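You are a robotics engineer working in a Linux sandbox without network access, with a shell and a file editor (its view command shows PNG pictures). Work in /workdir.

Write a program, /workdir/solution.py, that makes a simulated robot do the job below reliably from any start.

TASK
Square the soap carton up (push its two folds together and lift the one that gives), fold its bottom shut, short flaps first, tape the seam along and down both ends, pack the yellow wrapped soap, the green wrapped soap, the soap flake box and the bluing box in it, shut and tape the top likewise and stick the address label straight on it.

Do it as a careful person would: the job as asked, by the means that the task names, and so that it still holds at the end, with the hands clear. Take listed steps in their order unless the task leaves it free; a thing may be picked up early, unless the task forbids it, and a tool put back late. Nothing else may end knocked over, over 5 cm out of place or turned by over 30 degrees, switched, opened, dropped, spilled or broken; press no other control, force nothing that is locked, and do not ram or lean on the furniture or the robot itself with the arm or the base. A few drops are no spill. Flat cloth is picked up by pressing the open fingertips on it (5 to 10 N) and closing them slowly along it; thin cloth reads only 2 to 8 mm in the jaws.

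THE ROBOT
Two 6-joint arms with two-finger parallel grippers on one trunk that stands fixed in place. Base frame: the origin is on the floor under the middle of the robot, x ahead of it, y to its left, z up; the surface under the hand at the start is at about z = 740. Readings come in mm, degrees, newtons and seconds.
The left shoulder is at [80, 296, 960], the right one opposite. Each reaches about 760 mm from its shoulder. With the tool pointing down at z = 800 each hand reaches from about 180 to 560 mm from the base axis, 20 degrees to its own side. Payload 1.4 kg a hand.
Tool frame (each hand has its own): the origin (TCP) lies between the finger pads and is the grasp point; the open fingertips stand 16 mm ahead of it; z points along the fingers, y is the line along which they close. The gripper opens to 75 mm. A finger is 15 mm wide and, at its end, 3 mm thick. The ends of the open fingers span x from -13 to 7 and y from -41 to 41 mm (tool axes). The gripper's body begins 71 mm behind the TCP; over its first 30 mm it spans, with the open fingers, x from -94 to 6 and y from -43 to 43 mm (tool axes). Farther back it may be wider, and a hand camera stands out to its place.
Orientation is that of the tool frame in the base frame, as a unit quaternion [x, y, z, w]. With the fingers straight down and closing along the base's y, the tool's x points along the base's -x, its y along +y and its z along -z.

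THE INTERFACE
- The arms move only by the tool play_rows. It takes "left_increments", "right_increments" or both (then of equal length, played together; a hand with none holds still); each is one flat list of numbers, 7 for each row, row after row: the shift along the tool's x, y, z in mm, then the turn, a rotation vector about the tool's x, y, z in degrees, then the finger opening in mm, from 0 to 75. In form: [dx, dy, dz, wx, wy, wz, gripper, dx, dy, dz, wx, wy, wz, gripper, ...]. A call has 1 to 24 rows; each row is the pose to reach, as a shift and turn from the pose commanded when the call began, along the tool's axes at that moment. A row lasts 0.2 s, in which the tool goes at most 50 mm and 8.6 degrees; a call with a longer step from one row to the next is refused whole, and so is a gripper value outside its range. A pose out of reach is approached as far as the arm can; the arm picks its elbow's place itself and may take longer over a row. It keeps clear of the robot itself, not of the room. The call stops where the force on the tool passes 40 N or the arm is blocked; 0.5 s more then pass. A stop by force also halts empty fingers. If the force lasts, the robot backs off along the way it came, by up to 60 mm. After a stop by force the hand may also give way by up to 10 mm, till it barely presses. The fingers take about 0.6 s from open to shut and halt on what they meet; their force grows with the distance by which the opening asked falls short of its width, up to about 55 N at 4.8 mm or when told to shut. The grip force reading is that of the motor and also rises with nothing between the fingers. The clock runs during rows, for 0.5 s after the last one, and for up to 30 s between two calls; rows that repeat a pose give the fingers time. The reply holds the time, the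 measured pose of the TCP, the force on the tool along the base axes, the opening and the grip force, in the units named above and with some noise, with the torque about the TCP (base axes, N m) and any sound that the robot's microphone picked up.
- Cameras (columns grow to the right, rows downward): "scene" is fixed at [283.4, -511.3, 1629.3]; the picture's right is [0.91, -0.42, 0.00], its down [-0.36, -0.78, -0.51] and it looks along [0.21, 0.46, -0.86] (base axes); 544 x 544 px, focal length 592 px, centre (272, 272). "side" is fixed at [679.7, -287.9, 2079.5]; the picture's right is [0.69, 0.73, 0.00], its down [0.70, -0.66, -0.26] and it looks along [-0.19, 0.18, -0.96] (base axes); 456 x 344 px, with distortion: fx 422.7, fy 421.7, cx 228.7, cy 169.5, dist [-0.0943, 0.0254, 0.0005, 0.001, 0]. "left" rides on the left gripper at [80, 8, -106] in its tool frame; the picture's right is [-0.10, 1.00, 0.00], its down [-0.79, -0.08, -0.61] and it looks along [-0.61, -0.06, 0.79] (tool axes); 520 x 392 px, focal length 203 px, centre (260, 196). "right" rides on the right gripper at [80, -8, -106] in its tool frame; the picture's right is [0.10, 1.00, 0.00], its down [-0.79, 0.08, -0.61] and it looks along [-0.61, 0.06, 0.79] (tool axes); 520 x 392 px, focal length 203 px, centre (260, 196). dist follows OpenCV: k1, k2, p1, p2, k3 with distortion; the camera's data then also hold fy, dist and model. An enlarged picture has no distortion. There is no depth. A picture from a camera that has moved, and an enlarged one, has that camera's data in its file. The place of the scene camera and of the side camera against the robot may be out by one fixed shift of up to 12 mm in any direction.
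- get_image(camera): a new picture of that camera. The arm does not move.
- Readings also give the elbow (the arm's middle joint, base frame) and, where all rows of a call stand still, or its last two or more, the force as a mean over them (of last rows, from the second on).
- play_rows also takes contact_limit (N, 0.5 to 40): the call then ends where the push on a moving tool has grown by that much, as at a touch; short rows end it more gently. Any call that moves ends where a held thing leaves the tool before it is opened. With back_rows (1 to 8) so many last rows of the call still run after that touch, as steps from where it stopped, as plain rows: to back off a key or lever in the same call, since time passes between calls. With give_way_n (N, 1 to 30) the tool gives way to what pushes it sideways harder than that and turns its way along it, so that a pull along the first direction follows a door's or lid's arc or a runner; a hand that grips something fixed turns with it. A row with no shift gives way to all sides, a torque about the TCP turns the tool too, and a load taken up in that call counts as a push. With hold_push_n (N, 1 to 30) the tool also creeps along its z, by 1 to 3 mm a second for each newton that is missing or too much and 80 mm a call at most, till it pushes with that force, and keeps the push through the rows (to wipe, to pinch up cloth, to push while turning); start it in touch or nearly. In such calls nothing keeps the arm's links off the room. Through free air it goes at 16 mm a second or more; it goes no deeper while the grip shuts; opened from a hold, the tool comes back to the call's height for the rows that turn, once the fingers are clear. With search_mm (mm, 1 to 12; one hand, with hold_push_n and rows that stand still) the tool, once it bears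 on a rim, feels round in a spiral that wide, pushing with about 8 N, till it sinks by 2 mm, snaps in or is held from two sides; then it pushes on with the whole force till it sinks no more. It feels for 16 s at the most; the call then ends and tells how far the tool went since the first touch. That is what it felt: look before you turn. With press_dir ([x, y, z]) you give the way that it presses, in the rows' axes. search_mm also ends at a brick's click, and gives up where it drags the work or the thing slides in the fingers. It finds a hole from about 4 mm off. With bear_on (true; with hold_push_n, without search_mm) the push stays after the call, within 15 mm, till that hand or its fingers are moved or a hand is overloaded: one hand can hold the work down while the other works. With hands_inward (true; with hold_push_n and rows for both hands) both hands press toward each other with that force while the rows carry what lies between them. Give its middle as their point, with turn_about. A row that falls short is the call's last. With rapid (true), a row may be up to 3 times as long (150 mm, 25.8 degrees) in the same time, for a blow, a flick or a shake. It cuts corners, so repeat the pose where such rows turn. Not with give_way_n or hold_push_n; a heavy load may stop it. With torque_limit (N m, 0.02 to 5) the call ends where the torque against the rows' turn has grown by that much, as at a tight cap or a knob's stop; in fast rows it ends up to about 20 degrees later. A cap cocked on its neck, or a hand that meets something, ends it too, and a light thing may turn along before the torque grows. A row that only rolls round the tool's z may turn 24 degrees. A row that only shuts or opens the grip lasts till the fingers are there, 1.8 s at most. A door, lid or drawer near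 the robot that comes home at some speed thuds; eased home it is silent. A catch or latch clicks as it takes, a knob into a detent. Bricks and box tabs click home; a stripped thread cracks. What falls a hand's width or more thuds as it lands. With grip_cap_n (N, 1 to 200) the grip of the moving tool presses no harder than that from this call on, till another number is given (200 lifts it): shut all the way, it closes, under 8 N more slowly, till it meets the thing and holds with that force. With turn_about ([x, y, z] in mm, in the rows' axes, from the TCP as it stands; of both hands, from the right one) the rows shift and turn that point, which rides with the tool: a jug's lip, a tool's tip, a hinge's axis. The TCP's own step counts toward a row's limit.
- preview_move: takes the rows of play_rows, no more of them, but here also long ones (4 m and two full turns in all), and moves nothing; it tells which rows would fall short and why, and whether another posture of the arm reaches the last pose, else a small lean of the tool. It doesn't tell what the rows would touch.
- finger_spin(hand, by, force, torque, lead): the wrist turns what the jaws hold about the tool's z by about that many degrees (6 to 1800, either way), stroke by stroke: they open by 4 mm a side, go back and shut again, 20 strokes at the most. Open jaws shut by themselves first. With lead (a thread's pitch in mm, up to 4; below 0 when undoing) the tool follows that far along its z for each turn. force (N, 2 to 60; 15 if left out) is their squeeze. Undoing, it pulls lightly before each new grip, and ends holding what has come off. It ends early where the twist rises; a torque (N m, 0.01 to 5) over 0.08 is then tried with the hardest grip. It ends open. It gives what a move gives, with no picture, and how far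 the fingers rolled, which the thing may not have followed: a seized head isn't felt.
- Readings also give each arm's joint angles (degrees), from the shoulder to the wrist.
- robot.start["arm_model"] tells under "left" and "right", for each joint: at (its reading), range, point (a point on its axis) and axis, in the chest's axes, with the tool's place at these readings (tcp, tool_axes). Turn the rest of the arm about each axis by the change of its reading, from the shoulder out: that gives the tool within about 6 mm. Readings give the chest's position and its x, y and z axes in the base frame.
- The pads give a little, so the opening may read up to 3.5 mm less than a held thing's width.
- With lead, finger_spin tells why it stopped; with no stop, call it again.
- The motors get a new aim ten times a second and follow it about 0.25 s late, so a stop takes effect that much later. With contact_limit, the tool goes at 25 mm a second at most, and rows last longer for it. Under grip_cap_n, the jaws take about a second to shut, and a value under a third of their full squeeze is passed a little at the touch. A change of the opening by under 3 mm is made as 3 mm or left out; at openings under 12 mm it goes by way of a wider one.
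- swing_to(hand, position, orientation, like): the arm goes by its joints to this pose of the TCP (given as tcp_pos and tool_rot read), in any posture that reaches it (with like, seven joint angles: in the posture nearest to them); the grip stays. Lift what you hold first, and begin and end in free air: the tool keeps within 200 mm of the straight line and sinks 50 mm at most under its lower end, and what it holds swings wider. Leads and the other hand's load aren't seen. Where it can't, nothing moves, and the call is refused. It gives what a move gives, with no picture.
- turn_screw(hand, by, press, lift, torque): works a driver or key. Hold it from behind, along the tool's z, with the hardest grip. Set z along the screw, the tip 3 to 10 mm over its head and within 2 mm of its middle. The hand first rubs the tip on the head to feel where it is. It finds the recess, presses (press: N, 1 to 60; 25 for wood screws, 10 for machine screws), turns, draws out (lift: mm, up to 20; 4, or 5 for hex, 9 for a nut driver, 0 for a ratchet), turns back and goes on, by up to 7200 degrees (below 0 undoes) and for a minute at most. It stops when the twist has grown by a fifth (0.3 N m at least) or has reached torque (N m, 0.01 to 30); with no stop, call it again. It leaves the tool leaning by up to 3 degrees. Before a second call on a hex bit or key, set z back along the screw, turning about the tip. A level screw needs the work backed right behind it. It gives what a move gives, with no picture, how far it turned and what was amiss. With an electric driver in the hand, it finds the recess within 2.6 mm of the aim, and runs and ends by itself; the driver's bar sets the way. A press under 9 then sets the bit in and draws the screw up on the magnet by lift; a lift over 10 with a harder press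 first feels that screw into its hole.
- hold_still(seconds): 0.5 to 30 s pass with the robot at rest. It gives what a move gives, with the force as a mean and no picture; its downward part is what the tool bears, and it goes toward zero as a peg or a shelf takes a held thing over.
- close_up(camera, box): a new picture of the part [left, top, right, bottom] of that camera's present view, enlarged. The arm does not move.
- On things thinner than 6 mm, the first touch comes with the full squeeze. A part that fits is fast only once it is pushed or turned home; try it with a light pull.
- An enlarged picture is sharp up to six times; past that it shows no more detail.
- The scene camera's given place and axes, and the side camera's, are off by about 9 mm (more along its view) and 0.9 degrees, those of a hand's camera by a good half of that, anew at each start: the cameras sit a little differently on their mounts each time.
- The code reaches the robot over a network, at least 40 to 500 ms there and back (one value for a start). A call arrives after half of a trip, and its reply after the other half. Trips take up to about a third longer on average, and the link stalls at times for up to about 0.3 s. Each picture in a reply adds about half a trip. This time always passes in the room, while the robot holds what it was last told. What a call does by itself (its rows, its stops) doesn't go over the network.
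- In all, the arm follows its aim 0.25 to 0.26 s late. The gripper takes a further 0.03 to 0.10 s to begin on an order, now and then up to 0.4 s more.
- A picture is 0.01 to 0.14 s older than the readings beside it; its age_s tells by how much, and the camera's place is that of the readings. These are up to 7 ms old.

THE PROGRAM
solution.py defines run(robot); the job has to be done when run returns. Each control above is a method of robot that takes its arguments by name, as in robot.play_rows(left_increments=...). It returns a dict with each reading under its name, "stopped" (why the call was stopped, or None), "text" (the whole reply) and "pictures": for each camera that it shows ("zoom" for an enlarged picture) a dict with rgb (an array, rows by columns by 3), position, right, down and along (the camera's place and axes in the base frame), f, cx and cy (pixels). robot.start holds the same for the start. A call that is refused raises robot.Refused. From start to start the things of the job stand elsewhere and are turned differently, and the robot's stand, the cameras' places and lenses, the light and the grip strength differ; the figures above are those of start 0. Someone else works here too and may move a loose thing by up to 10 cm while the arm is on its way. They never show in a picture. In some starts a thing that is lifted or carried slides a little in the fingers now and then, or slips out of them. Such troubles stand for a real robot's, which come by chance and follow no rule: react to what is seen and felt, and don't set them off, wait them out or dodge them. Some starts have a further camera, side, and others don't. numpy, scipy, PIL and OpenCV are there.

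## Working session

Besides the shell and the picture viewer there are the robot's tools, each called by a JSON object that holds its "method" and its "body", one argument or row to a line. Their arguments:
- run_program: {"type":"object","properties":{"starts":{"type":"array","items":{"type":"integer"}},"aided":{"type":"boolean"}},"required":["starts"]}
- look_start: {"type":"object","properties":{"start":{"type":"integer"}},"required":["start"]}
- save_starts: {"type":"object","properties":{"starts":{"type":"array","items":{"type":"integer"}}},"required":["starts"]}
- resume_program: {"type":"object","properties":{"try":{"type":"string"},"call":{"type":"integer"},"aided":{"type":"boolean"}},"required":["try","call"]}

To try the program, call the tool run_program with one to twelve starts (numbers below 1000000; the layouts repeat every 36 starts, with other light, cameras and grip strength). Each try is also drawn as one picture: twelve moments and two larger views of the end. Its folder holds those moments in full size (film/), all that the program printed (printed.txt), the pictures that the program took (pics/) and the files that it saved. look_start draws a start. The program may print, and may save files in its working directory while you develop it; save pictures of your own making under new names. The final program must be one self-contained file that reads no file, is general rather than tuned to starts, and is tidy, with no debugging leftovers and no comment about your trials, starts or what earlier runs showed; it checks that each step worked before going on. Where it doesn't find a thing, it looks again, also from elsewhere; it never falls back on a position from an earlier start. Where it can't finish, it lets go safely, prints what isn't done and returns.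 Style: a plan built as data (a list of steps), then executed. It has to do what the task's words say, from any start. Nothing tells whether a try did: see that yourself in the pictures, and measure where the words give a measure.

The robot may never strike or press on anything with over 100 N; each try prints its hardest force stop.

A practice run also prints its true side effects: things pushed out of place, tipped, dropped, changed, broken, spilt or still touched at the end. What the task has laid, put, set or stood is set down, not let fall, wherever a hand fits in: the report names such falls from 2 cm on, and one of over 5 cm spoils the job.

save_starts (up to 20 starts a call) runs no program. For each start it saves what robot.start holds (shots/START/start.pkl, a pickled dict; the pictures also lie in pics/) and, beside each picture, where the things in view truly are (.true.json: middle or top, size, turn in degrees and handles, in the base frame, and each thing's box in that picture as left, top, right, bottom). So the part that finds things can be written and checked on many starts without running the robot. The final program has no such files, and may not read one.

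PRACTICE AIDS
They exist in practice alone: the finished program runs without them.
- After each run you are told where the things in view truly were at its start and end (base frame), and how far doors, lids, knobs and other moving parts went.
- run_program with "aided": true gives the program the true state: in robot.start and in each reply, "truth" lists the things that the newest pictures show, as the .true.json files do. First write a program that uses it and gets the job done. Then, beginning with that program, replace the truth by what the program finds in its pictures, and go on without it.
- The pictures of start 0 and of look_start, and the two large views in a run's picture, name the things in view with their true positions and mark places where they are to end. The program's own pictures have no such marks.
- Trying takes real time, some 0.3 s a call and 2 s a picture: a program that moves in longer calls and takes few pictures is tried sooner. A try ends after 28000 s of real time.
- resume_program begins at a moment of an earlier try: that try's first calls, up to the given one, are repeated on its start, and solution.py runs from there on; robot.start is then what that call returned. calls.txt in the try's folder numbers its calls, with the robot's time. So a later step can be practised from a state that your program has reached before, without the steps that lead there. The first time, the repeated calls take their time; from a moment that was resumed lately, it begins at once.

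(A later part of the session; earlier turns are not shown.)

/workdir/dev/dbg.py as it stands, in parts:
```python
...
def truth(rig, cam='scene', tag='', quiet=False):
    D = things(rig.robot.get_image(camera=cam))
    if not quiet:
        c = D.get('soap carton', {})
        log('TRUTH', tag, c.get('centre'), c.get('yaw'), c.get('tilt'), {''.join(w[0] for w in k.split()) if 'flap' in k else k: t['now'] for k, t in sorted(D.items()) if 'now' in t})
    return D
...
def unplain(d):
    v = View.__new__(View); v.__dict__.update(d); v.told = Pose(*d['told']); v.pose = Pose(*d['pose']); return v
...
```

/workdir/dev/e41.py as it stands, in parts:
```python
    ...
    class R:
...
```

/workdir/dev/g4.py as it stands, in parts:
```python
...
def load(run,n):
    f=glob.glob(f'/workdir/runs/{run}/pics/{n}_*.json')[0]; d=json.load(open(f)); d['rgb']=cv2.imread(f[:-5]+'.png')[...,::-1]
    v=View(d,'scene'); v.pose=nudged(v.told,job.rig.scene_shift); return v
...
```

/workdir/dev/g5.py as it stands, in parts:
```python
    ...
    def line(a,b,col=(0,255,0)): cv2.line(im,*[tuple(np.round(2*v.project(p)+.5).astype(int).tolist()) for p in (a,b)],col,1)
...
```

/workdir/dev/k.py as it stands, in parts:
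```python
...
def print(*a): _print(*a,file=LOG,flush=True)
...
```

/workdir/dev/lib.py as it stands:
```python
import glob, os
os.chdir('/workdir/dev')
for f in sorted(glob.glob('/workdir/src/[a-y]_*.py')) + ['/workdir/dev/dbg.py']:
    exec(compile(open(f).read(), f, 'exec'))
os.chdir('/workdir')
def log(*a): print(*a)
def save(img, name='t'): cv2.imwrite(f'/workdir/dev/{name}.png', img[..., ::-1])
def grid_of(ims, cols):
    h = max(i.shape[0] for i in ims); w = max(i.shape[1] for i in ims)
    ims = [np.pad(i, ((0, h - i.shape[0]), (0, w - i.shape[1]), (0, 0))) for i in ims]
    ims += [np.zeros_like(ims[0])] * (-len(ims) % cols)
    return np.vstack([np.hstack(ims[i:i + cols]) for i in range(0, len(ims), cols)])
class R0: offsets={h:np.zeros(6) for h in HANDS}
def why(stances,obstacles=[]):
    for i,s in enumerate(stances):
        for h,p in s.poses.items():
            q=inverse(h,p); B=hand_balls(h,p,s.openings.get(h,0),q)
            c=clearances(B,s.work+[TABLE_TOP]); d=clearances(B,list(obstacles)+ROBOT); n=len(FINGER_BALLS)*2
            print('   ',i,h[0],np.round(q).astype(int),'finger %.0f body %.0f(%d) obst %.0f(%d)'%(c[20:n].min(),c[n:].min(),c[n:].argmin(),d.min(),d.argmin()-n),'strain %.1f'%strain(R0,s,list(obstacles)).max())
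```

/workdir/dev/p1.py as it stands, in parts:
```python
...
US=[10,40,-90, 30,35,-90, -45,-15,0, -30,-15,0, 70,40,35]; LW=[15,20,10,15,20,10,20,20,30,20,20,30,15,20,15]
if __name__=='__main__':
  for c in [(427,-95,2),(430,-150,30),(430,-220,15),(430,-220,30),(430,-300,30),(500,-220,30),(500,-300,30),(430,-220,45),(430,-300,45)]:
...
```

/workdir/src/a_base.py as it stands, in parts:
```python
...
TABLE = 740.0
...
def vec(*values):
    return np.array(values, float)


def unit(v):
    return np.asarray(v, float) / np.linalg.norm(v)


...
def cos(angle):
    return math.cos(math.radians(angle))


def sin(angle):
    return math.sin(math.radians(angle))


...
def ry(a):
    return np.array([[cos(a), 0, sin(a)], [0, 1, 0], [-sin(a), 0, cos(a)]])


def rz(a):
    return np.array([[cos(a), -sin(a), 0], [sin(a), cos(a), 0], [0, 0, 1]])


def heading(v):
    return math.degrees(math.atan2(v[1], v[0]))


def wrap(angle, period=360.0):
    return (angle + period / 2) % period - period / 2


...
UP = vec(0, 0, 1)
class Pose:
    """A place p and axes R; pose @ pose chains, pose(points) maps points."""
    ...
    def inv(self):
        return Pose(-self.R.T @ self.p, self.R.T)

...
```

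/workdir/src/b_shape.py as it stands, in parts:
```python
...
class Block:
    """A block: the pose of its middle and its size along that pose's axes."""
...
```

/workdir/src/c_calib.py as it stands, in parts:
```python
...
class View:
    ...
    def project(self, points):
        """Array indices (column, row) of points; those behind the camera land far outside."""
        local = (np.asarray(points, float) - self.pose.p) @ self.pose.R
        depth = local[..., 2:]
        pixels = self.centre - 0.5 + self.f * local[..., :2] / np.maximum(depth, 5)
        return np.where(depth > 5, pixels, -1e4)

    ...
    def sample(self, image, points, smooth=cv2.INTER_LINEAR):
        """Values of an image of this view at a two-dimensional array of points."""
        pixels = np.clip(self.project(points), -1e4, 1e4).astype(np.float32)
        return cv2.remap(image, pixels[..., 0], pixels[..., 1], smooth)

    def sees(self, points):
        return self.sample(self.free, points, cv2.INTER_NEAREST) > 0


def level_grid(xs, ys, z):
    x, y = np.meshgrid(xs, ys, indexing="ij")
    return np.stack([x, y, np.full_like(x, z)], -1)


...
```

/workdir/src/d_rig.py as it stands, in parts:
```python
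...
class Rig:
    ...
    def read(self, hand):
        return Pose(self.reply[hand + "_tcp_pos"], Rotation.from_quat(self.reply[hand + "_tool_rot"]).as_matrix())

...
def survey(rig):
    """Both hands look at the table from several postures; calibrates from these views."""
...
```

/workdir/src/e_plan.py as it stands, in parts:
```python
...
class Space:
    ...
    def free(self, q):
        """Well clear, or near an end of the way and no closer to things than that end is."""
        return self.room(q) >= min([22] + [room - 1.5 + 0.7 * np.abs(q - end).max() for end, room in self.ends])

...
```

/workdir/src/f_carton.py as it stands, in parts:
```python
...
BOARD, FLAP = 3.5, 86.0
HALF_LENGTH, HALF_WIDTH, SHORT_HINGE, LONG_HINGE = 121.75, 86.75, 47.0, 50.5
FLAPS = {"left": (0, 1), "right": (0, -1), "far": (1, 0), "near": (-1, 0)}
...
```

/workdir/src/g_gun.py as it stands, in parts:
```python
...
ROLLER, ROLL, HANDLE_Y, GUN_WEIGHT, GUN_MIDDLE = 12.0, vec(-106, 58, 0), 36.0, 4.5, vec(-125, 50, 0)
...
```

```bash
cd /workdir && ls runs/054_start0/ runs/054_start0/pics | head -40; ls runs | wc -l; for r in runs/0[2-5]*_start0; do echo -n "$(basename $r):$(ls $r/pics/*.png 2>/dev/null| wc -l) "; done; echo; cat runs/054_start0/pics/$(ls runs/054_start0/pics | grep json | head -1); cat > dev/v1.py <<'E'
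exec(open('/workdir/dev/lib.py').read())
ims=[]
for s in (19,30,32,23,29,4,15,31):
    D=pickle.load(open(f'runs/057_start{s}/survey.pkl','rb')); V=[unplain(v) for v in D['views']]
    ims.append([v for v in V if v.camera=='scene'][0].rgb)
save(cv2.resize(grid_of(ims,4),None,fx=.9,fy=.9,interpolation=cv2.INTER_AREA))
E
python3 dev/v1.py
```

```text
runs/054_start0/:
calls.txt
film
film.png
log.txt
pics
printed.txt
solution.py

runs/054_start0/pics:
199_scene.json
199_scene.png
200_scene.json
200_scene.png
206_scene.json
206_scene.png
208_scene.json
208_scene.png
210_scene.json
210_scene.png
212_scene.json
212_scene.png
214_scene.json
214_scene.png
216_scene.json
216_scene.png
218_scene.json
218_scene.png
220_scene.json
220_scene.png
222_scene.json
222_scene.png
224_scene.json
224_scene.png
226_scene.json
226_scene.png
66
020_start0:15 021_start0:4 022_start0:25 023_start0:21 024_start0:22 025_start0:26 026_start0:11 027_start0:9 028_start0:9 029_start0:18 030_start0:12 031_start0:10 032_start0:13 033_start0:10 034_start0:16 035_start0:17 036_start0:11 037_start0:9 038_start0:4 039_start0:15 040_start0:12 041_start0:6 042_start0:2 043_start0:3 044_start0:11 045_start0:3 046_start0:3 047_start0:2 048_start0:3 049_start0:23 050_start0:20 051_start0:3 052_start0:8 053_start0:14 054_start0:13 055_start0:25 056_start0:26 
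{"position": [283.4, -511.3, 1629.3], "right": [0.9065, -0.4222, 0.0], "down": [-0.3643, -0.7822, -0.5053], "along": [0.2134, 0.4581, -0.8629], "f": 592.1, "cx": 272.0, "cy": 272.0, "age_s": 0.054}
```

View /workdir/dev/t.png

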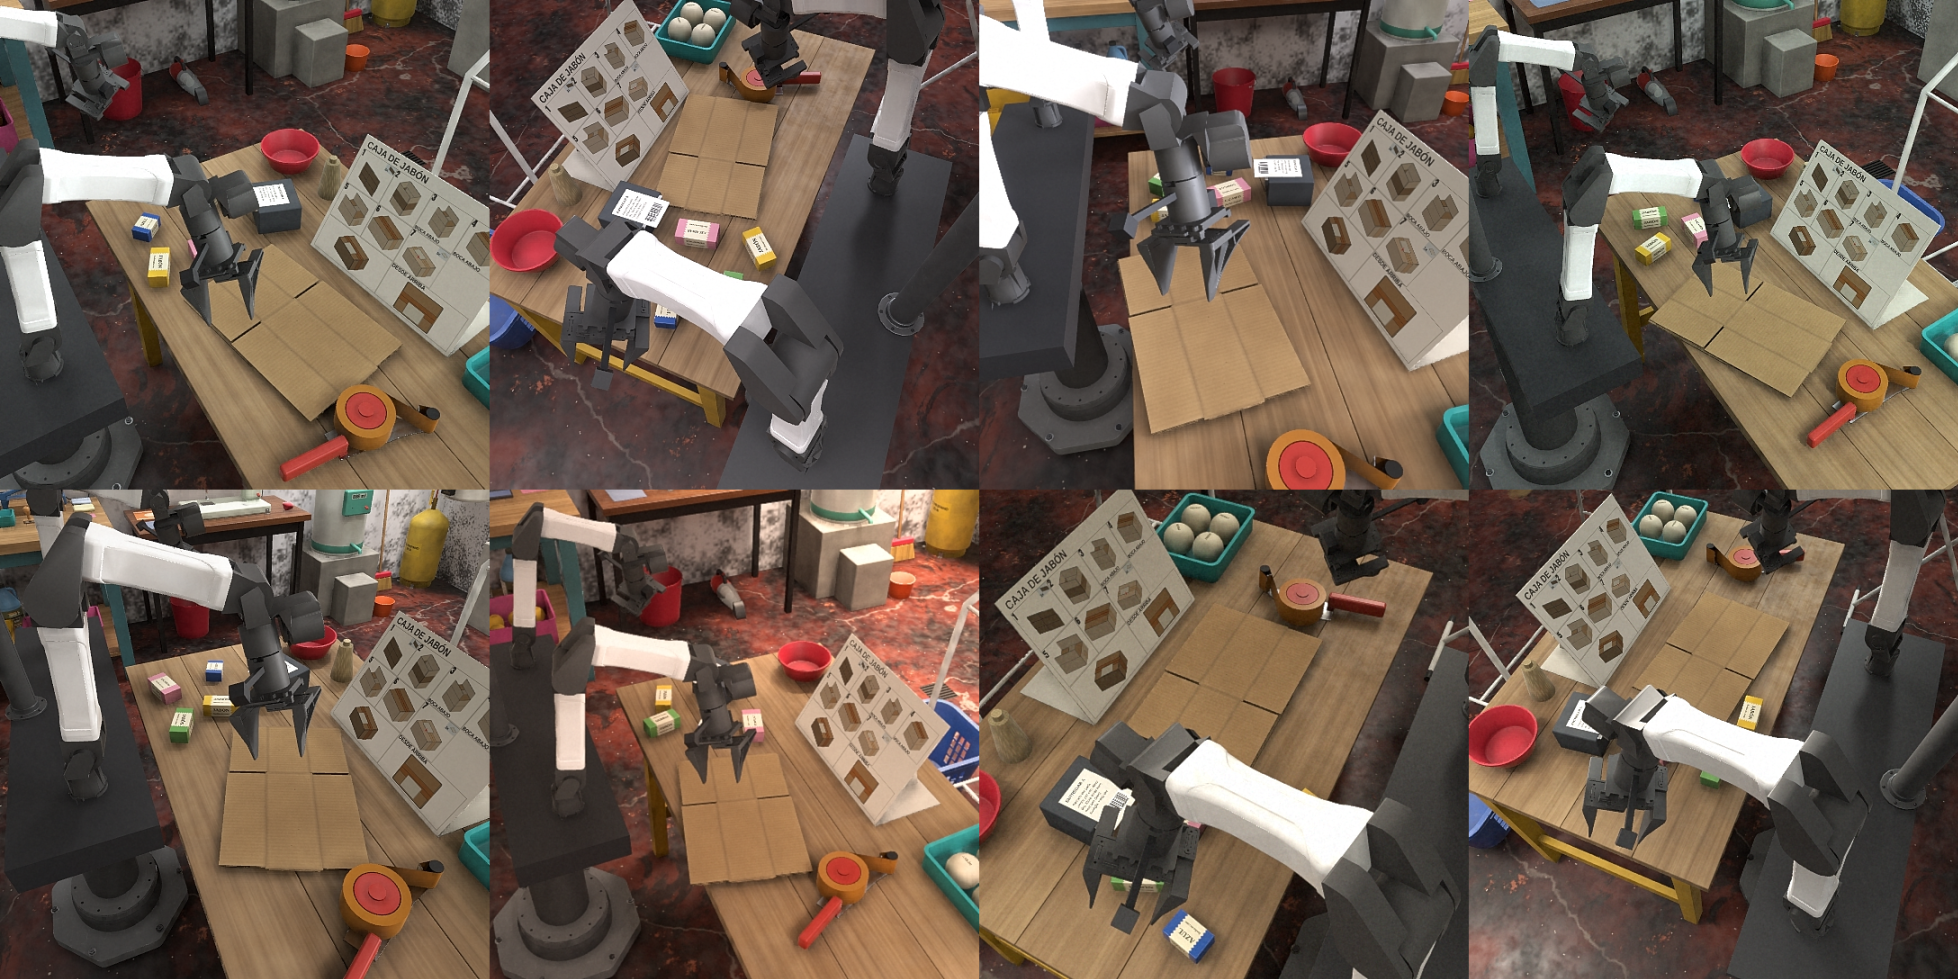

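```bash
cd /workdir && cat > dev/v2.py <<'E'
exec(open('/workdir/dev/lib.py').read())
ims=[]
for s in (19,30,32,23,29,4,15,31):
    D=pickle.load(open(f'runs/057_start{s}/survey.pkl','rb')); V=[unplain(v) for v in D['views']]
    G=level_grid(np.arange(950,130,-3.),np.arange(520,-860,-3.),TABLE+5)
    S=np.array([np.where(v.sees(G)[...,None],v.sample(v.rgb,G).astype(np.float32),np.nan) for v in V])
    im=np.nan_to_num(np.nanmedian(S,0)).astype(np.uint8)
    for x in (200,700): cv2.line(im,(0,int((950-x)/3)),(999,int((950-x)/3)),(0,255,0))
    cv2.putText(im,str(s),(3,16),0,.6,(255,255,0)); ims.append(im)
    if s==4: H=cv2.resize(grid_of([v.rgb for v in V if v.camera!='scene'],4),(1840,1040),interpolation=cv2.INTER_AREA)
save(np.vstack([grid_of(ims,4),H]))
E
python3 dev/v2.py 2>&1 | grep -v -i warn
```

```text
  im=np.nan_to_num(np.nanmedian(S,0)).astype(np.uint8)
```

View /workdir/dev/t.png

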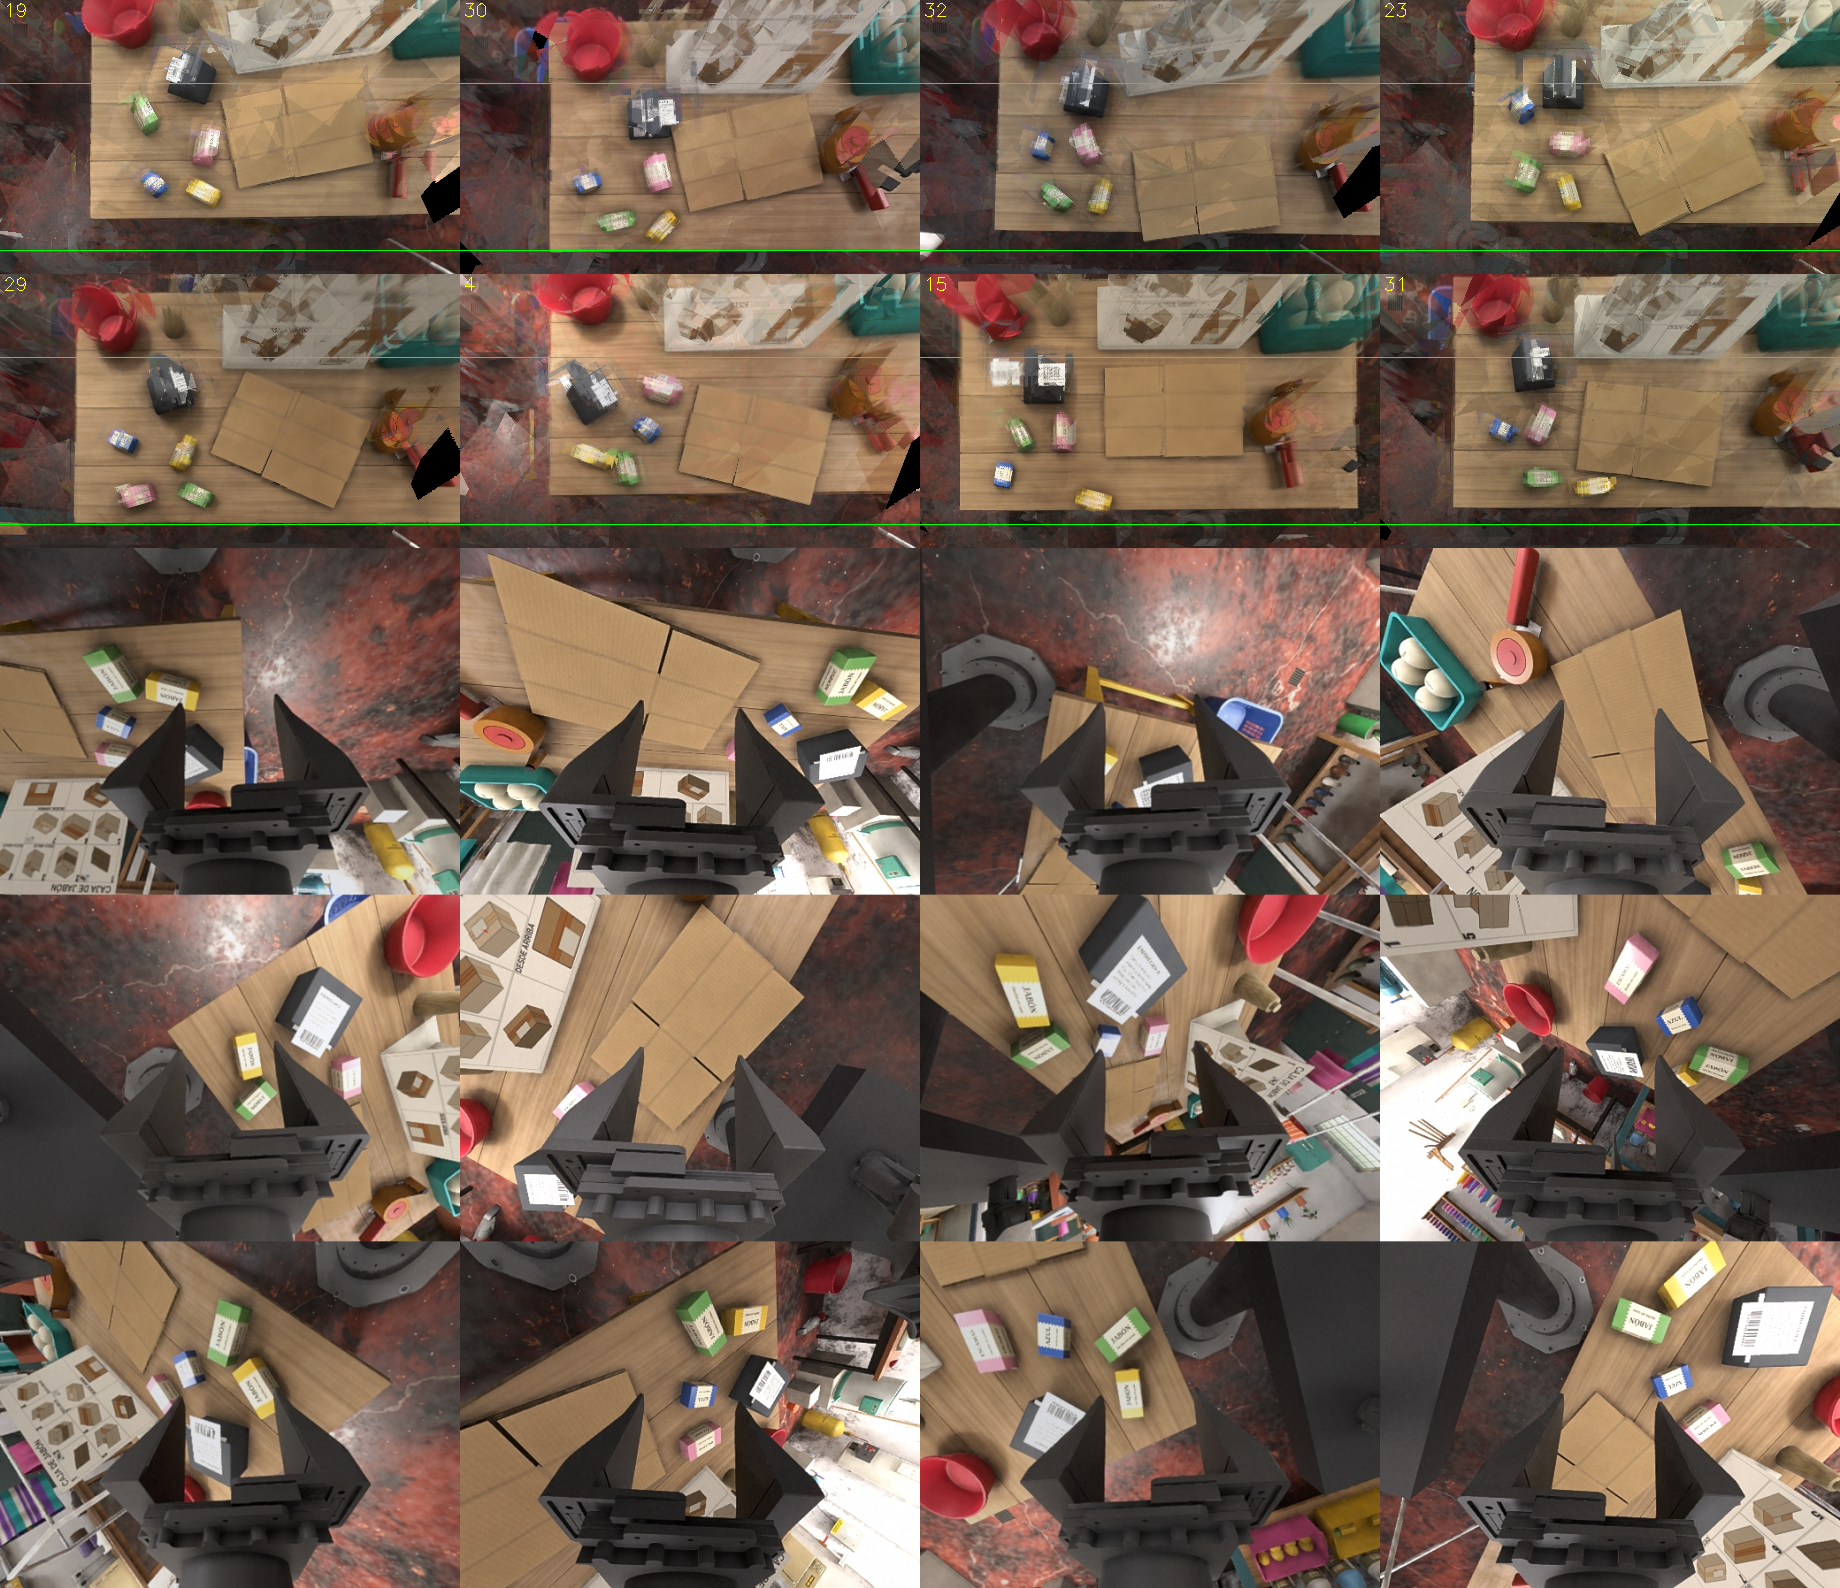

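```bash
cd /workdir
cat > dev/vlib.py <<'E'
exec(open('/workdir/dev/lib.py').read())
import json
def survey_of(s):
    D=pickle.load(open(sorted(glob.glob(f'/workdir/runs/*_start{s}/survey.pkl'))[-1],'rb')); V=[unplain(v) for v in D['views']]
    T={}
    for L in [D['start']]+D['truth']:
        for t in (L.get('things') if isinstance(L,dict) else L) or []: T.setdefault((t['name'],tuple(t.get('centre',()))),t)
    return V,list(T.values())
STARTS=(19,30,32,23,29,4,15,31)
E
cat > dev/v3.py <<'E'
exec(open('/workdir/dev/vlib.py').read())
im=np.full((900,1800,3),255,np.uint8); tiles=[]
for s in STARTS:
    V,T=survey_of(s)
    if s==19: print([ (t['name'],t.get('size')) for t in T if 'carton' not in t['name']])
    for v in V:
        W=level_grid(np.arange(330,640,10.),np.arange(-450,300,10.),TABLE); ok=v.sees(W)
        if ok.sum()<100: continue
        wood=np.median(v.sample(v.rgb,W)[ok],0)
        if v.camera=='scene' or v is V[0] or v is V[1]: print(s,v.camera,wood,np.round(100*np.log(wood[[0,2]]/wood[1])),end=' | ')
        C=[v.sample(v.rgb,W)[ok][::40]]
        for t in T:
            if t['name'] in('wrapped soap','soap flake box','bluing box','address label','red tape gun'):
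                P=Pose(np.array(t['centre'])+(7,0,t['size'][2]/2),rz(t['yaw'])); G=P(level_grid(np.linspace(-.45,.45,10)*t['size'][0],np.linspace(-.3,.3,3)*t['size'][1],0)); C.append(v.sample(v.rgb,G)[v.sees(G)])
        for c in np.vstack(C).astype(float):
            for k,ref in enumerate((np.ones(3),wood+8)):
                l=np.log((c+8)/ref); cv2.circle(im,(int(900*k+400+220*(l[0]-l[1])),int(380-220*(l[2]-l[1]))),2,tuple(map(int,c)),-1)
    print()
for k in (0,1):
    for a in np.arange(-1.5,2.1,.5):
        cv2.line(im,(int(900*k+400+220*a),0),(int(900*k+400+220*a),900),(200,200,200) if a else (0,0,0)); cv2.line(im,(900*k,int(380+220*a)),(900*k+899,int(380+220*a)),(200,200,200) if a else (0,0,0))
save(im)
E
python3 dev/v3.py
```

```text
[('wrapped soap', [95.0, 44.0, 38.0]), ('wrapped soap', [95.0, 44.0, 38.0]), ('soap flake box', [100.0, 52.0, 38.0]), ('bluing box', [70.0, 46.0, 32.0]), ('address label', [76.0, 114.0, 0.0]), ('label feeder', [120.0, 118.0, 75.0]), ('red tape gun', [307.0, 125.0, 58.0])]
19 left [189. 154. 111.] [ 20. -33.] | 19 right [152. 126.  92.] [ 19. -31.] | 19 scene [148. 125.  92.] [ 17. -31.] | 
30 left [168. 136. 103.] [ 21. -28.] | 30 right [140. 108.  81.] [ 26. -29.] | 30 scene [162. 130.  97.] [ 22. -29.] | 
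32 left [153. 130. 100.] [ 16. -26.] | 32 right [131. 109.  83.] [ 18. -27.] | 32 scene [142. 115.  92.] [ 21. -22.] | 
23 left [181. 152. 107.] [ 17. -35.] | 23 right [152. 126.  83.] [ 19. -42.] | 23 scene [152. 133.  94.] [ 13. -35.] | 
29 left [145. 116.  82.] [ 22. -35.] | 29 right [156. 123.  87.] [ 24. -35.] | 29 scene [147. 116.  83.] [ 24. -33.] | 
4 left [142. 115.  84.] [ 21. -31.] | 4 right [180. 145. 104.] [ 22. -33.] | 4 scene [158. 115.  78.] [ 32. -39.] | 
15 left [158. 124.  84.] [ 24. -39.] | 15 right [153. 119.  82.] [ 25. -37.] | 15 scene [144. 113.  77.] [ 24. -38.] | 
31 left [150. 123.  87.] [ 20. -35.] | 31 right [122.  98.  68.] [ 22. -37.] | 31 scene [158. 128.  89.] [ 21. -36.] | 
```

View /workdir/dev/t.png

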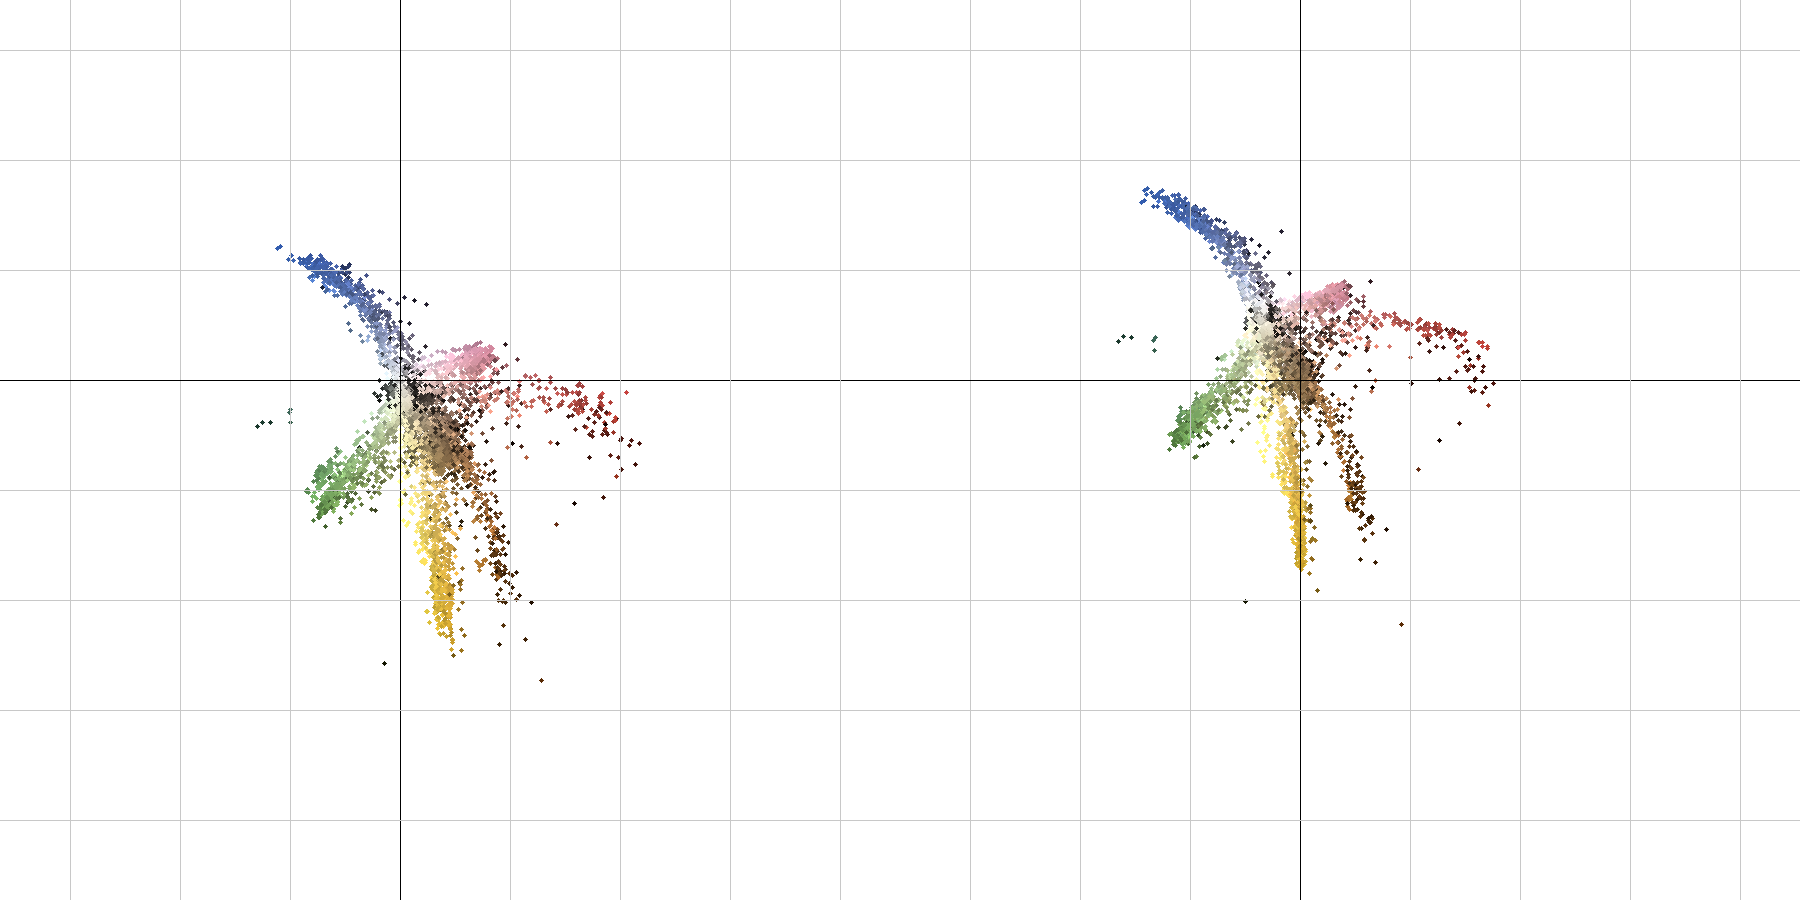

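```bash
cd /workdir && cat > src/h_see.py <<'E'

# ---------------------------------------------------------------- fitting models to pictures

# Ranges of log(red / green), log(blue / green) and the brightest channel.
COLOURS = {"yellow": ((-0.08, 0.31), (-3, -0.62), (80, 256)), "orange": ((0.33, 0.75), (-3, -0.52), (45, 256)),
           "green": ((-0.8, -0.14), (-1.2, -0.2), (40, 256)), "blue": ((-1.5, -0.08), (0.24, 2), (45, 256)),
           "pink": ((0.13, 0.52), (-0.03, 0.3), (95, 256)), "red": ((0.55, 2), (-0.5, 0.1), (75, 256)),
           "wood": ((0.1, 0.42), (-0.62, -0.17), (45, 256)), "white": ((-0.13, 0.1), (-0.1, 0.16), (125, 256)),
           "dark": ((-0.35, 0.15), (-0.15, 0.4), (0, 105))}
WOOD = vec(0.21, 0, -0.33)
DIRECTIONS = 12


def chroma(rgb):
    logs = np.log(rgb.astype(np.float32) + 8)
    return logs - logs[..., 1:2]


def coloured(rgb, cast, colour):
    tint = chroma(rgb) - cast
    values = (tint[..., 0], tint[..., 2], rgb.max(-1))
    return np.all([(v > low) & (v < high) for v, (low, high) in zip(values, COLOURS[colour])], 0).astype(np.float32)


def mosaic(views, colour, grid):
    """For each point of a level grid, the share of the views of it that show this colour there."""
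    seen = [v.sees(grid) for v in views]
    shown = [s * v.sample(coloured(v.rgb, v.cast, colour), grid) for v, s in zip(views, seen)]
    return (np.sum(shown, 0) / (np.sum(seen, 0) + 0.3)).astype(np.float32)


def hidden(eye, points, blocks):
    """Which points lie behind one of the blocks."""
    places, axes, sizes = (np.array(v) for v in zip(*[(b.pose.p, b.pose.R, b.size) for b in blocks]))
    start, ray = (points - places[:, None]) @ axes, (eye - points) @ axes + 1e-9
    half = np.sign(ray) * (sizes[:, None] / 2 - 0.7)
    enter, leave = ((-half - start) / ray).max(2), ((half - start) / ray).min(2)
    return ((leave > np.maximum(enter, 0)) & (enter < 1)).any(0)


class Model:
    """What a thing looks like, in its own frame: blocks, points on edges and spots of colour."""

    def __init__(self, blocks, spacing, outlined=None):
        self.blocks, self.spacing, self.marks = blocks, spacing, []
        for block in blocks if outlined is None else outlined:
            corners = block.corners()
            for i in range(8):
                for j in {i | 1, i | 2, i | 4} - {i}:
                    self.add_line(corners[i], corners[j])

    def add_line(self, a, b):
        count = int(round(np.linalg.norm(b - a) / self.spacing))
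        self.marks += [(*(a + (b - a) * (k + 0.5) / count), *unit(b - a), -1, 1) for k in range(count)]

    def add_circle(self, centre, radius):
        for a in np.arange(0, 360, math.degrees(self.spacing / radius)):
            self.marks.append((*(centre + radius * vec(cos(a), sin(a), 0)), -sin(a), cos(a), 0, -1, 1))

    def add_spots(self, colour, weight, xs, ys, zs):
        self.marks += [(x, y, z, 1, 0, 0, list(COLOURS).index(colour), weight) for x in xs for y in ys for z in zs]


class Clues:
    """Edges by direction, and colours, in the part of a view that shows the space around a place."""

    def __init__(self, view, place, radius, screens):
        self.view, self.screens, self.maps = view, list(screens), {}
        self.scale = view.f / max(np.linalg.norm(place - view.pose.p), 100)
        pixels = view.project(Block(Pose(place), [2 * radius] * 3).corners())
        size = np.array(view.rgb.shape[1::-1])
        self.low = np.clip(pixels.min(0), 0, size - 8).astype(int)
        high = np.clip(pixels.max(0) if pixels.min() > -9999 else size, self.low + 8, size).astype(int)
        part = np.s_[self.low[1]:high[1], self.low[0]:high[0]]
        self.rgb, self.free = view.rgb[part], view.free[part].astype(np.float32)
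        smooth = cv2.GaussianBlur(np.log(self.rgb.astype(np.float32) + 15), (0, 0), max(0.6, 0.9 * self.scale))
        channels = smooth @ np.float32([[0.33, 1.5, -0.7], [0.34, -1.5, -0.7], [0.33, 0, 1.4]]) * max(1, 1.4 * self.scale)
        gx, gy = (cv2.Sobel(channels, cv2.CV_32F, *d, scale=1 / 8) for d in ((1, 0), (0, 1)))
        xx, xy, yy = (gx * gx).sum(2), (gx * gy).sum(2), (gy * gy).sum(2)
        across = [np.sqrt(np.abs(xx * sin(a) ** 2 - 2 * xy * sin(a) * cos(a) + yy * cos(a) ** 2))
                  for a in np.arange(DIRECTIONS) * 180 / DIRECTIONS]
        excess = [np.maximum(g - 2 * across[k - DIRECTIONS // 2], 0) for k, g in enumerate(across)]
        self.edges = [np.sqrt(np.minimum(e / 0.12, 2)) * e / (e + 0.008) * self.free for e in excess]

    def blurred(self, image, mm):
        sigma = max(mm * self.scale, 0.5)
        return cv2.GaussianBlur(image, (0, 0), sigma) if sigma < 3 else cv2.stackBlur(image, (int(2.4 * sigma) * 2 + 1,) * 2)

    def map(self, channel, blur):
        if (channel, blur) not in self.maps:
            if channel < DIRECTIONS:
                edges = self.edges[channel]
                image = (self.blurred(edges, blur) - self.blurred(edges, 4 * blur + 4)) * (1 + blur / 2)
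            else:
                image = self.blurred(coloured(self.rgb, self.view.cast, list(COLOURS)[channel - DIRECTIONS]), blur)
            self.maps[channel, blur] = image * self.free
        return self.maps[channel, blur]

    def scores(self, model, pose, shifts, blur):
        """The summed clues under the visible marks for each shift of the pose, and how much was in view."""
        marks = np.array(model.marks)
        marks = marks[~hidden(pose.inv()(self.view.pose.p), marks[:, :3], model.blocks)]
        points = pose(marks[:, :3])
        if self.screens:
            shown = ~hidden(self.view.pose.p, points, self.screens)
            marks, points = marks[shown], points[shown]
        if not len(marks):
            return np.zeros(len(shifts)), 0.0
        run = self.view.project(points + marks[:, 3:6] @ pose.R.T) - self.view.project(points)
        direction = np.round(np.arctan2(run[:, 1], run[:, 0]) / np.pi * DIRECTIONS) % DIRECTIONS
        channels = np.where(marks[:, 6] < 0, direction, DIRECTIONS + marks[:, 6]).astype(int)
        weights = marks[:, 7] * np.where(marks[:, 6] < 0, np.minimum(1, np.linalg.norm(run, axis=1) / self.scale), 1)
        weights *= min(1.0, self.scale) ** 0.5
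        pixels = (self.view.project(points[:, None] + shifts) - self.low).astype(np.float32).clip(-1e4, 1e4)
        total = np.zeros(len(shifts))
        for channel in set(channels):
            part = pixels[channels == channel]
            total += weights[channels == channel] @ cv2.remap(self.map(channel, blur), part, None, cv2.INTER_LINEAR)
        return total, np.maximum(weights, 0) @ self.view.sees(points[None])[0]


class Sight:
    """Several views of the space around a place, in which to fit a model."""

    def __init__(self, views, place, radius, screens=()):
        around = Block(Pose(place), [radius] * 3).corners()[None]
        self.clues = [Clues(v, place, radius, screens) for v in views if v.sees(around).any()]

    def scores(self, model, pose, shifts, blur):
        return sum((c.scores(model, pose, shifts, blur)[0] for c in self.clues), np.zeros(len(shifts)))

    def match(self, model, pose, blur=1.2):
        """How well the model fits at this pose: from about 0 by chance to about 1."""
        parts = [c.scores(model, pose, np.zeros((1, 3)), blur) for c in self.clues]
        return sum(p[0][0] for p in parts) / (sum(p[1] for p in parts) + 0.12 * len(model.marks))

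    def best_near(self, model, pose, reach, swing, step, count=1):
        """The best distinct poses on a grid of level shifts and turns about the upright."""
        radius = np.linalg.norm((np.array(model.marks)[:, :3] @ pose.R.T)[:, :2], axis=1).mean()
        offsets = step * np.arange(-int(reach / step), int(reach / step) + 1.0)
        shifts = level_grid(offsets, offsets, 0).reshape(-1, 3)
        yaws = np.linspace(-swing, swing, 2 * math.ceil(math.radians(swing) * radius / step) + 1)
        scores = np.array([self.scores(model, Pose(pose.p, rz(a) @ pose.R), shifts, max(1.2, 0.7 * step)) for a in yaws])
        found = []
        for _ in range(count):
            i, j = np.unravel_index(scores.argmax(), scores.shape)
            found.append(Pose(pose.p + shifts[j], rz(yaws[i]) @ pose.R))
            scores[np.ix_(np.abs(yaws - yaws[i]) < math.degrees(2.5 * step / radius),
                          np.linalg.norm(shifts - shifts[j], axis=1) < 2.5 * step)] = -np.inf
        return found

    def fit(self, model, guess, reach, swing):
        """The pose within reach (mm) and swing (degrees) of a guess at which the model fits best."""
        radius = np.linalg.norm((np.array(model.marks)[:, :3] @ guess.R.T)[:, :2], axis=1).mean()
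        poses = self.best_near(model, guess, reach, swing, 8, 3) if reach > 8 else [guess]
        poses = [self.best_near(model, p, 9, math.degrees(6 / radius), 3)[0] for p in poses]
        pose = max(poses, key=lambda p: self.scores(model, p, np.zeros((1, 3)), 2.1)[0])
        return self.best_near(model, pose, 3, math.degrees(2.4 / radius), 0.75)[0]
E
cat > src/i_things.py <<'E'

# ---------------------------------------------------------------- the things of the job

GOODS = {"yellow wrapped soap": ("yellow", vec(95, 44, 38)), "green wrapped soap": ("green", vec(95, 44, 38)),
         "soap flake box": ("pink", vec(100, 52, 38)), "bluing box": ("blue", vec(70, 46, 32))}
LABEL, LABEL_LEVEL, FEEDER = vec(114, 76, 0), TABLE + 75, Block(Pose((25.5, 0, -37.5)), (118, 120, 75))
GUN_LEVEL = TABLE + 29


def good_model(colour, size):
    model, (x, y, z) = Model([Block(Pose(), size)], 9), size / 2
    model.add_spots(colour, 1.5, (5 - x, x - 5), (-0.6 * y, 0, 0.6 * y), [z])
    model.add_spots(colour, 1.5, (-x, x), (-0.5 * y, 0.5 * y), (-0.3 * z, 0.4 * z))
    model.add_spots(colour, 1.5, (5 - x, x - 5), (-y, y), (-0.3 * z, 0.4 * z))
    model.add_spots(colour, -1.5, (-x - 8, x + 8), (-0.6 * y, 0.6 * y), [-z])
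    model.add_spots(colour, -1.5, (5 - x, x - 5), (-y - 8, y + 8), [-z])
    model.add_spots(colour, -1.0, [0], (-0.6 * y, 0, 0.6 * y), [z])
    return model


def label_model():
    """Its x runs from the end that juts out toward the feeder."""
    sheet = Block(Pose((0, 0, 0.2)), LABEL)
    model = Model([FEEDER, sheet], 12)
    model.add_spots("white", 1.0, np.linspace(-50, 50, 8), (-33, 33), [0.2])
    model.add_spots("dark", 1.0, np.linspace(-25, 75, 7), (-49, 49), [0.2])
    model.add_spots("dark", 1.0, [71], np.linspace(-35, 35, 5), [0.2])
    return model


def gun_model():
    handle = Block(Pose((-222, HANDLE_Y, 0)), (138, 21, 50))
    model = Model([handle] + [Block(Pose(ROLL, rz(a)), (92, 53, 48)) for a in (0, 60, 120)], 11, [handle])
    model.add_circle(ROLL + 24.5 * UP, 54)
    model.add_circle(ROLL + 25 * UP, 37)
    model.add_spots("red", 1.5, np.linspace(-283, -175, 9), [HANDLE_Y], [25])
    model.add_spots("red", 1.5, np.linspace(-283, -175, 5), (HANDLE_Y - 10.5, HANDLE_Y + 10.5), [0])
    model.add_spots("red", 1.0, ROLL[0] + vec(-17, 0, 17), ROLL[1] + vec(-17, 0, 17), [26])
    for a in range(0, 360, 24):
        model.add_spots("orange", 1.0, [ROLL[0] + 46 * cos(a)], [ROLL[1] + 46 * sin(a)], [25])
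    return model


def wall_frames(wall):
    """For each wall, its middle with x pointing out of it; wall is the angle between near and left wall."""
    across, normal = vec(85 * sin(wall) + BOARD / 2, -85 * cos(wall), 0), vec(cos(wall), sin(wall), 0)
    side = vec(0, 120, 0) + BOARD / 2 * normal
    return {"far": Pose(across), "near": Pose(-across, rz(180)),
            "left": Pose(side, rz(wall)), "right": Pose(-side, rz(wall + 180))}


def flap_block(wall, flap, angle, end=1):
    hinge, width = (LONG_HINGE, 233) if FLAPS[flap][0] else (SHORT_HINGE, 163)
    frame = wall_frames(wall)[flap] @ Pose((0, 0, end * hinge), ry(-end * angle))
    return Block(frame @ Pose((0, 0, end * FLAP / 2)), (BOARD, width, FLAP))


def carton_model(wall, upper, lower, only=None):
    """The carton with these angles of its upper and lower flaps; only names one upper flap to outline."""
    blocks = [Block(frame, (BOARD, 240, 2 * LONG_HINGE) if FLAPS[f][0] else (BOARD, 170, 2 * SHORT_HINGE))
              for f, frame in wall_frames(wall).items()]
    blocks += [flap_block(wall, f, a, end) for end, angles in ((1, upper), (-1, lower)) for f, a in angles.items()]
    return Model(blocks, 12 if only else 24, only and [flap_block(wall, only, upper[only])])


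OPEN, SHUT = dict.fromkeys(FLAPS, 0.0), dict.fromkeys(FLAPS, 90.0)


def lying(front, wall):
    """The carton's frame as it lies on its front wall, whose middle is given on the table."""
    return front @ Pose((0, -85 * cos(wall), BOARD + 85 * sin(wall)), ry(-90))


def table_grid(z, step=5.0):
    return level_grid(np.arange(150, 900, step), np.arange(-900, 560, step), z)


def peaks(image, grid, size, count):
    """The places of the highest peaks of a mosaic, smoothed over about this size."""
    cells = size / np.linalg.norm(grid[0, 1] - grid[0, 0])
    image, found = cv2.GaussianBlur(image, (0, 0), cells / 3), []
    for _ in range(count):
        column, row = cv2.minMaxLoc(image)[3]
        if not found or image[row, column] > 0.3 * found[0][0]:
            found.append((image[row, column], grid[row, column]))
        cv2.circle(image, (column, row), int(1.2 * cells), 0, -1)
    return [place for _, place in found]


def best_fit(views, model, guesses, size, reach, swing, screens=()):
    """The best pose near any of the guesses, and how well it matches."""
    fits = []
    for guess in guesses:
        sight = Sight(views, guess.p, size / 2 + reach + 15, screens)
        pose = sight.fit(model, guess, reach, swing)
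        fits.append((pose, sight.match(model, pose)))
    return max(fits, key=lambda fit: fit[1])
E
cat > dev/v4.py <<'E'
exec(open('/workdir/dev/vlib.py').read())
def overlay(v,model,pose,size,out=300,screens=()):
    m=np.array(model.marks); m=m[~hidden(pose.inv()(v.pose.p),m[:,:3],model.blocks)]; c=v.project(pose(m[:,:3].mean(0))); r=size/2*v.f/np.linalg.norm(pose.p-v.pose.p); k=out/2/r
    im=cv2.warpAffine(v.rgb,np.array([[k,0,out/2-k*c[0]],[0,k,out/2-k*c[1]]]),(out,out),flags=cv2.INTER_CUBIC)
    for u,x in zip((v.project(pose(m[:,:3]))-c)*k+out/2,m):
        if abs(u).max()<2000: cv2.circle(im,tuple(int(round(a)) for a in u),1,(0,255,255) if x[6]<0 else (255,255,255) if x[7]>0 else (0,0,0),-1)
    return im
def prep(s):
    V,T=survey_of(s)
    W=level_grid(np.arange(330,640,10.),np.arange(-450,300,10.),TABLE)
    for cam in ('left','right','scene'):
        c=np.median(np.vstack([chroma(v.sample(v.rgb,W))[v.sees(W)] for v in V if v.camera==cam]),0)-WOOD
        for v in V:
            if v.camera==cam: v.cast=c
    return V,T
def near(T,names,p):
    c=[t for t in T if t['name'] in names]
    return min(c,key=lambda t:np.linalg.norm(np.array(t['centre'])-p)) if c else None
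def rep(tag,P,m,T,names,yaw0,per,t0):
    t=near(T,names,P.p); print('  %-8s m=%.2f'%(tag,m),P.p,'err',t and np.r_[P.p[:2]-t['centre'][:2],wrap(heading(P.R[:,0])-t['yaw']-yaw0,per)],'%.1fs'%(time.time()-t0))
if __name__=='__main__':
  ims=[]
  for s in STARTS[:4]:
    V,T=prep(s); print(s)
    def show(model,P,size,n=1):
        vs=sorted(V,key=lambda v:-v.sees(P(np.array(model.marks)[None,:,:3])).mean()**3*v.f/np.linalg.norm(P.p-v.pose.p))
        ims.extend(overlay(v,model,P,size) for v in vs[:n])
    for name,(col,size) in GOODS.items():
        t0=time.time(); G=table_grid(TABLE+size[2]); M=good_model(col,size)
        P,m=best_fit(V,M,[Pose(p-UP*size[2]/2) for p in peaks(mosaic(V,col,G),G,90,2)],110,40,90); rep(col,P,m,T,('wrapped soap','soap flake box','bluing box'),0,180,t0)
        if col=='pink': show(M,P,160)
    t0=time.time(); G=table_grid(LABEL_LEVEL); M=label_model()
    P,m=best_fit(V,M,[Pose(p) for p in peaks(mosaic(V,'white',G)*cv2.GaussianBlur(mosaic(V,'dark',G),(0,0),8),G,90,3)],200,40,60); rep('label',P,m,T,('address label',),90,360,t0); show(M,P,220)
    t0=time.time(); G=table_grid(GUN_LEVEL+25); M=gun_model(); M.marks=[(x+106,y-58,*r) for x,y,*r in M.marks]; M.blocks=[Block(Pose(-ROLL)@b.pose,b.size) for b in M.blocks]
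    P,m=best_fit(V,M,[Pose(p-25*UP) for p in peaks(mosaic(V,'orange',G),G,120,2)],400,40,90); rep('gun',P@Pose((-35.5,-7.5,0)),m,T,('red tape gun',),0,360,t0); show(M,P,360,2)
    t0=time.time(); M=carton_model(2,OPEN,OPEN)
    P,m=best_fit(V,M,[lying(Pose((450,-170,TABLE)),2)],500,150,36); rep('flat',P@lying(Pose(),2).inv(),m,T,('soap carton',),90,360,t0); show(M,P,520,2)
  save(grid_of(ims,6))
E
python3 dev/v4.py
```

```text
19
  yellow   m=0.84 [370.5 -89.2 759. ] err [-1.5 -1.2  0.7] 3.6s
  green    m=0.72 [596.5  87.5 759. ] err [-2.5  2.5  0.4] 5.0s
  pink     m=0.70 [504.2 -90.8 759. ] err [-0.8  0.2  0. ] 4.8s
  blue     m=0.88 [397.5  58.2 756. ] err [-2.5  0.2  0.5] 3.5sTraceback (most recent call last):
  File "/workdir/dev/v4.py", line 33, in <module>
    P,m=best_fit(V,M,[Pose(p) for p in peaks(mosaic(V,'white',G)*cv2.GaussianBlur(mosaic(V,'dark',G),(0,0),8),G,90,3)],200,40,60); rep('label',P,m,T,('address label',),90,360,t0); show(M,P,220)
        ~~~~~~~~^^^^^^^^^^^^^^^^^^^^^^^^^^^^^^^^^^^^^^^^^^^^^^^^^^^^^^^^^^^^^^^^^^^^^^^^^^^^^^^^^^^^^^^^^^^^^^^^^^^^^^^^^^^^^^^^^
  File "/workdir/src/i_things.py", line 94, in best_fit
    sight = Sight(views, guess.p, size / 2 + reach + 15, screens)
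  File "/workdir/src/h_see.py", line 127, in __init__
    self.clues = [Clues(v, place, radius, screens) for v in views if v.sees(around).any()]
                  ~~~~~^^^^^^^^^^^^^^^^^^^^^^^^^^^
  File "/workdir/src/h_see.py", line 78, in __init__
    gx, gy = (cv2.Sobel(channels, cv2.CV_32F, *d, scale=1 / 8) for d in ((1, 0), (0, 1)))
    ^^^^^^
  File "/workdir/src/h_see.py", line 78, in <genexpr>
    gx, gy = (cv2.Sobel(channels, cv2.CV_32F, *d, scale=1 / 8) for d in ((1, 0), (0, 1)))
              ~~~~~~~~~^^^^^^^^^^^^^^^^^^^^^^^^^^^^^^^^^^^^^^^
cv2.error: OpenCV(4.12.0) /io/opencv/modules/imgproc/src/filter.simd.hpp:3096: error: (-213:The function/feature is not implemented) Unsupported combination of buffer format (=22), and destination format (=21) in function 'getLinearColumnFilter'
```

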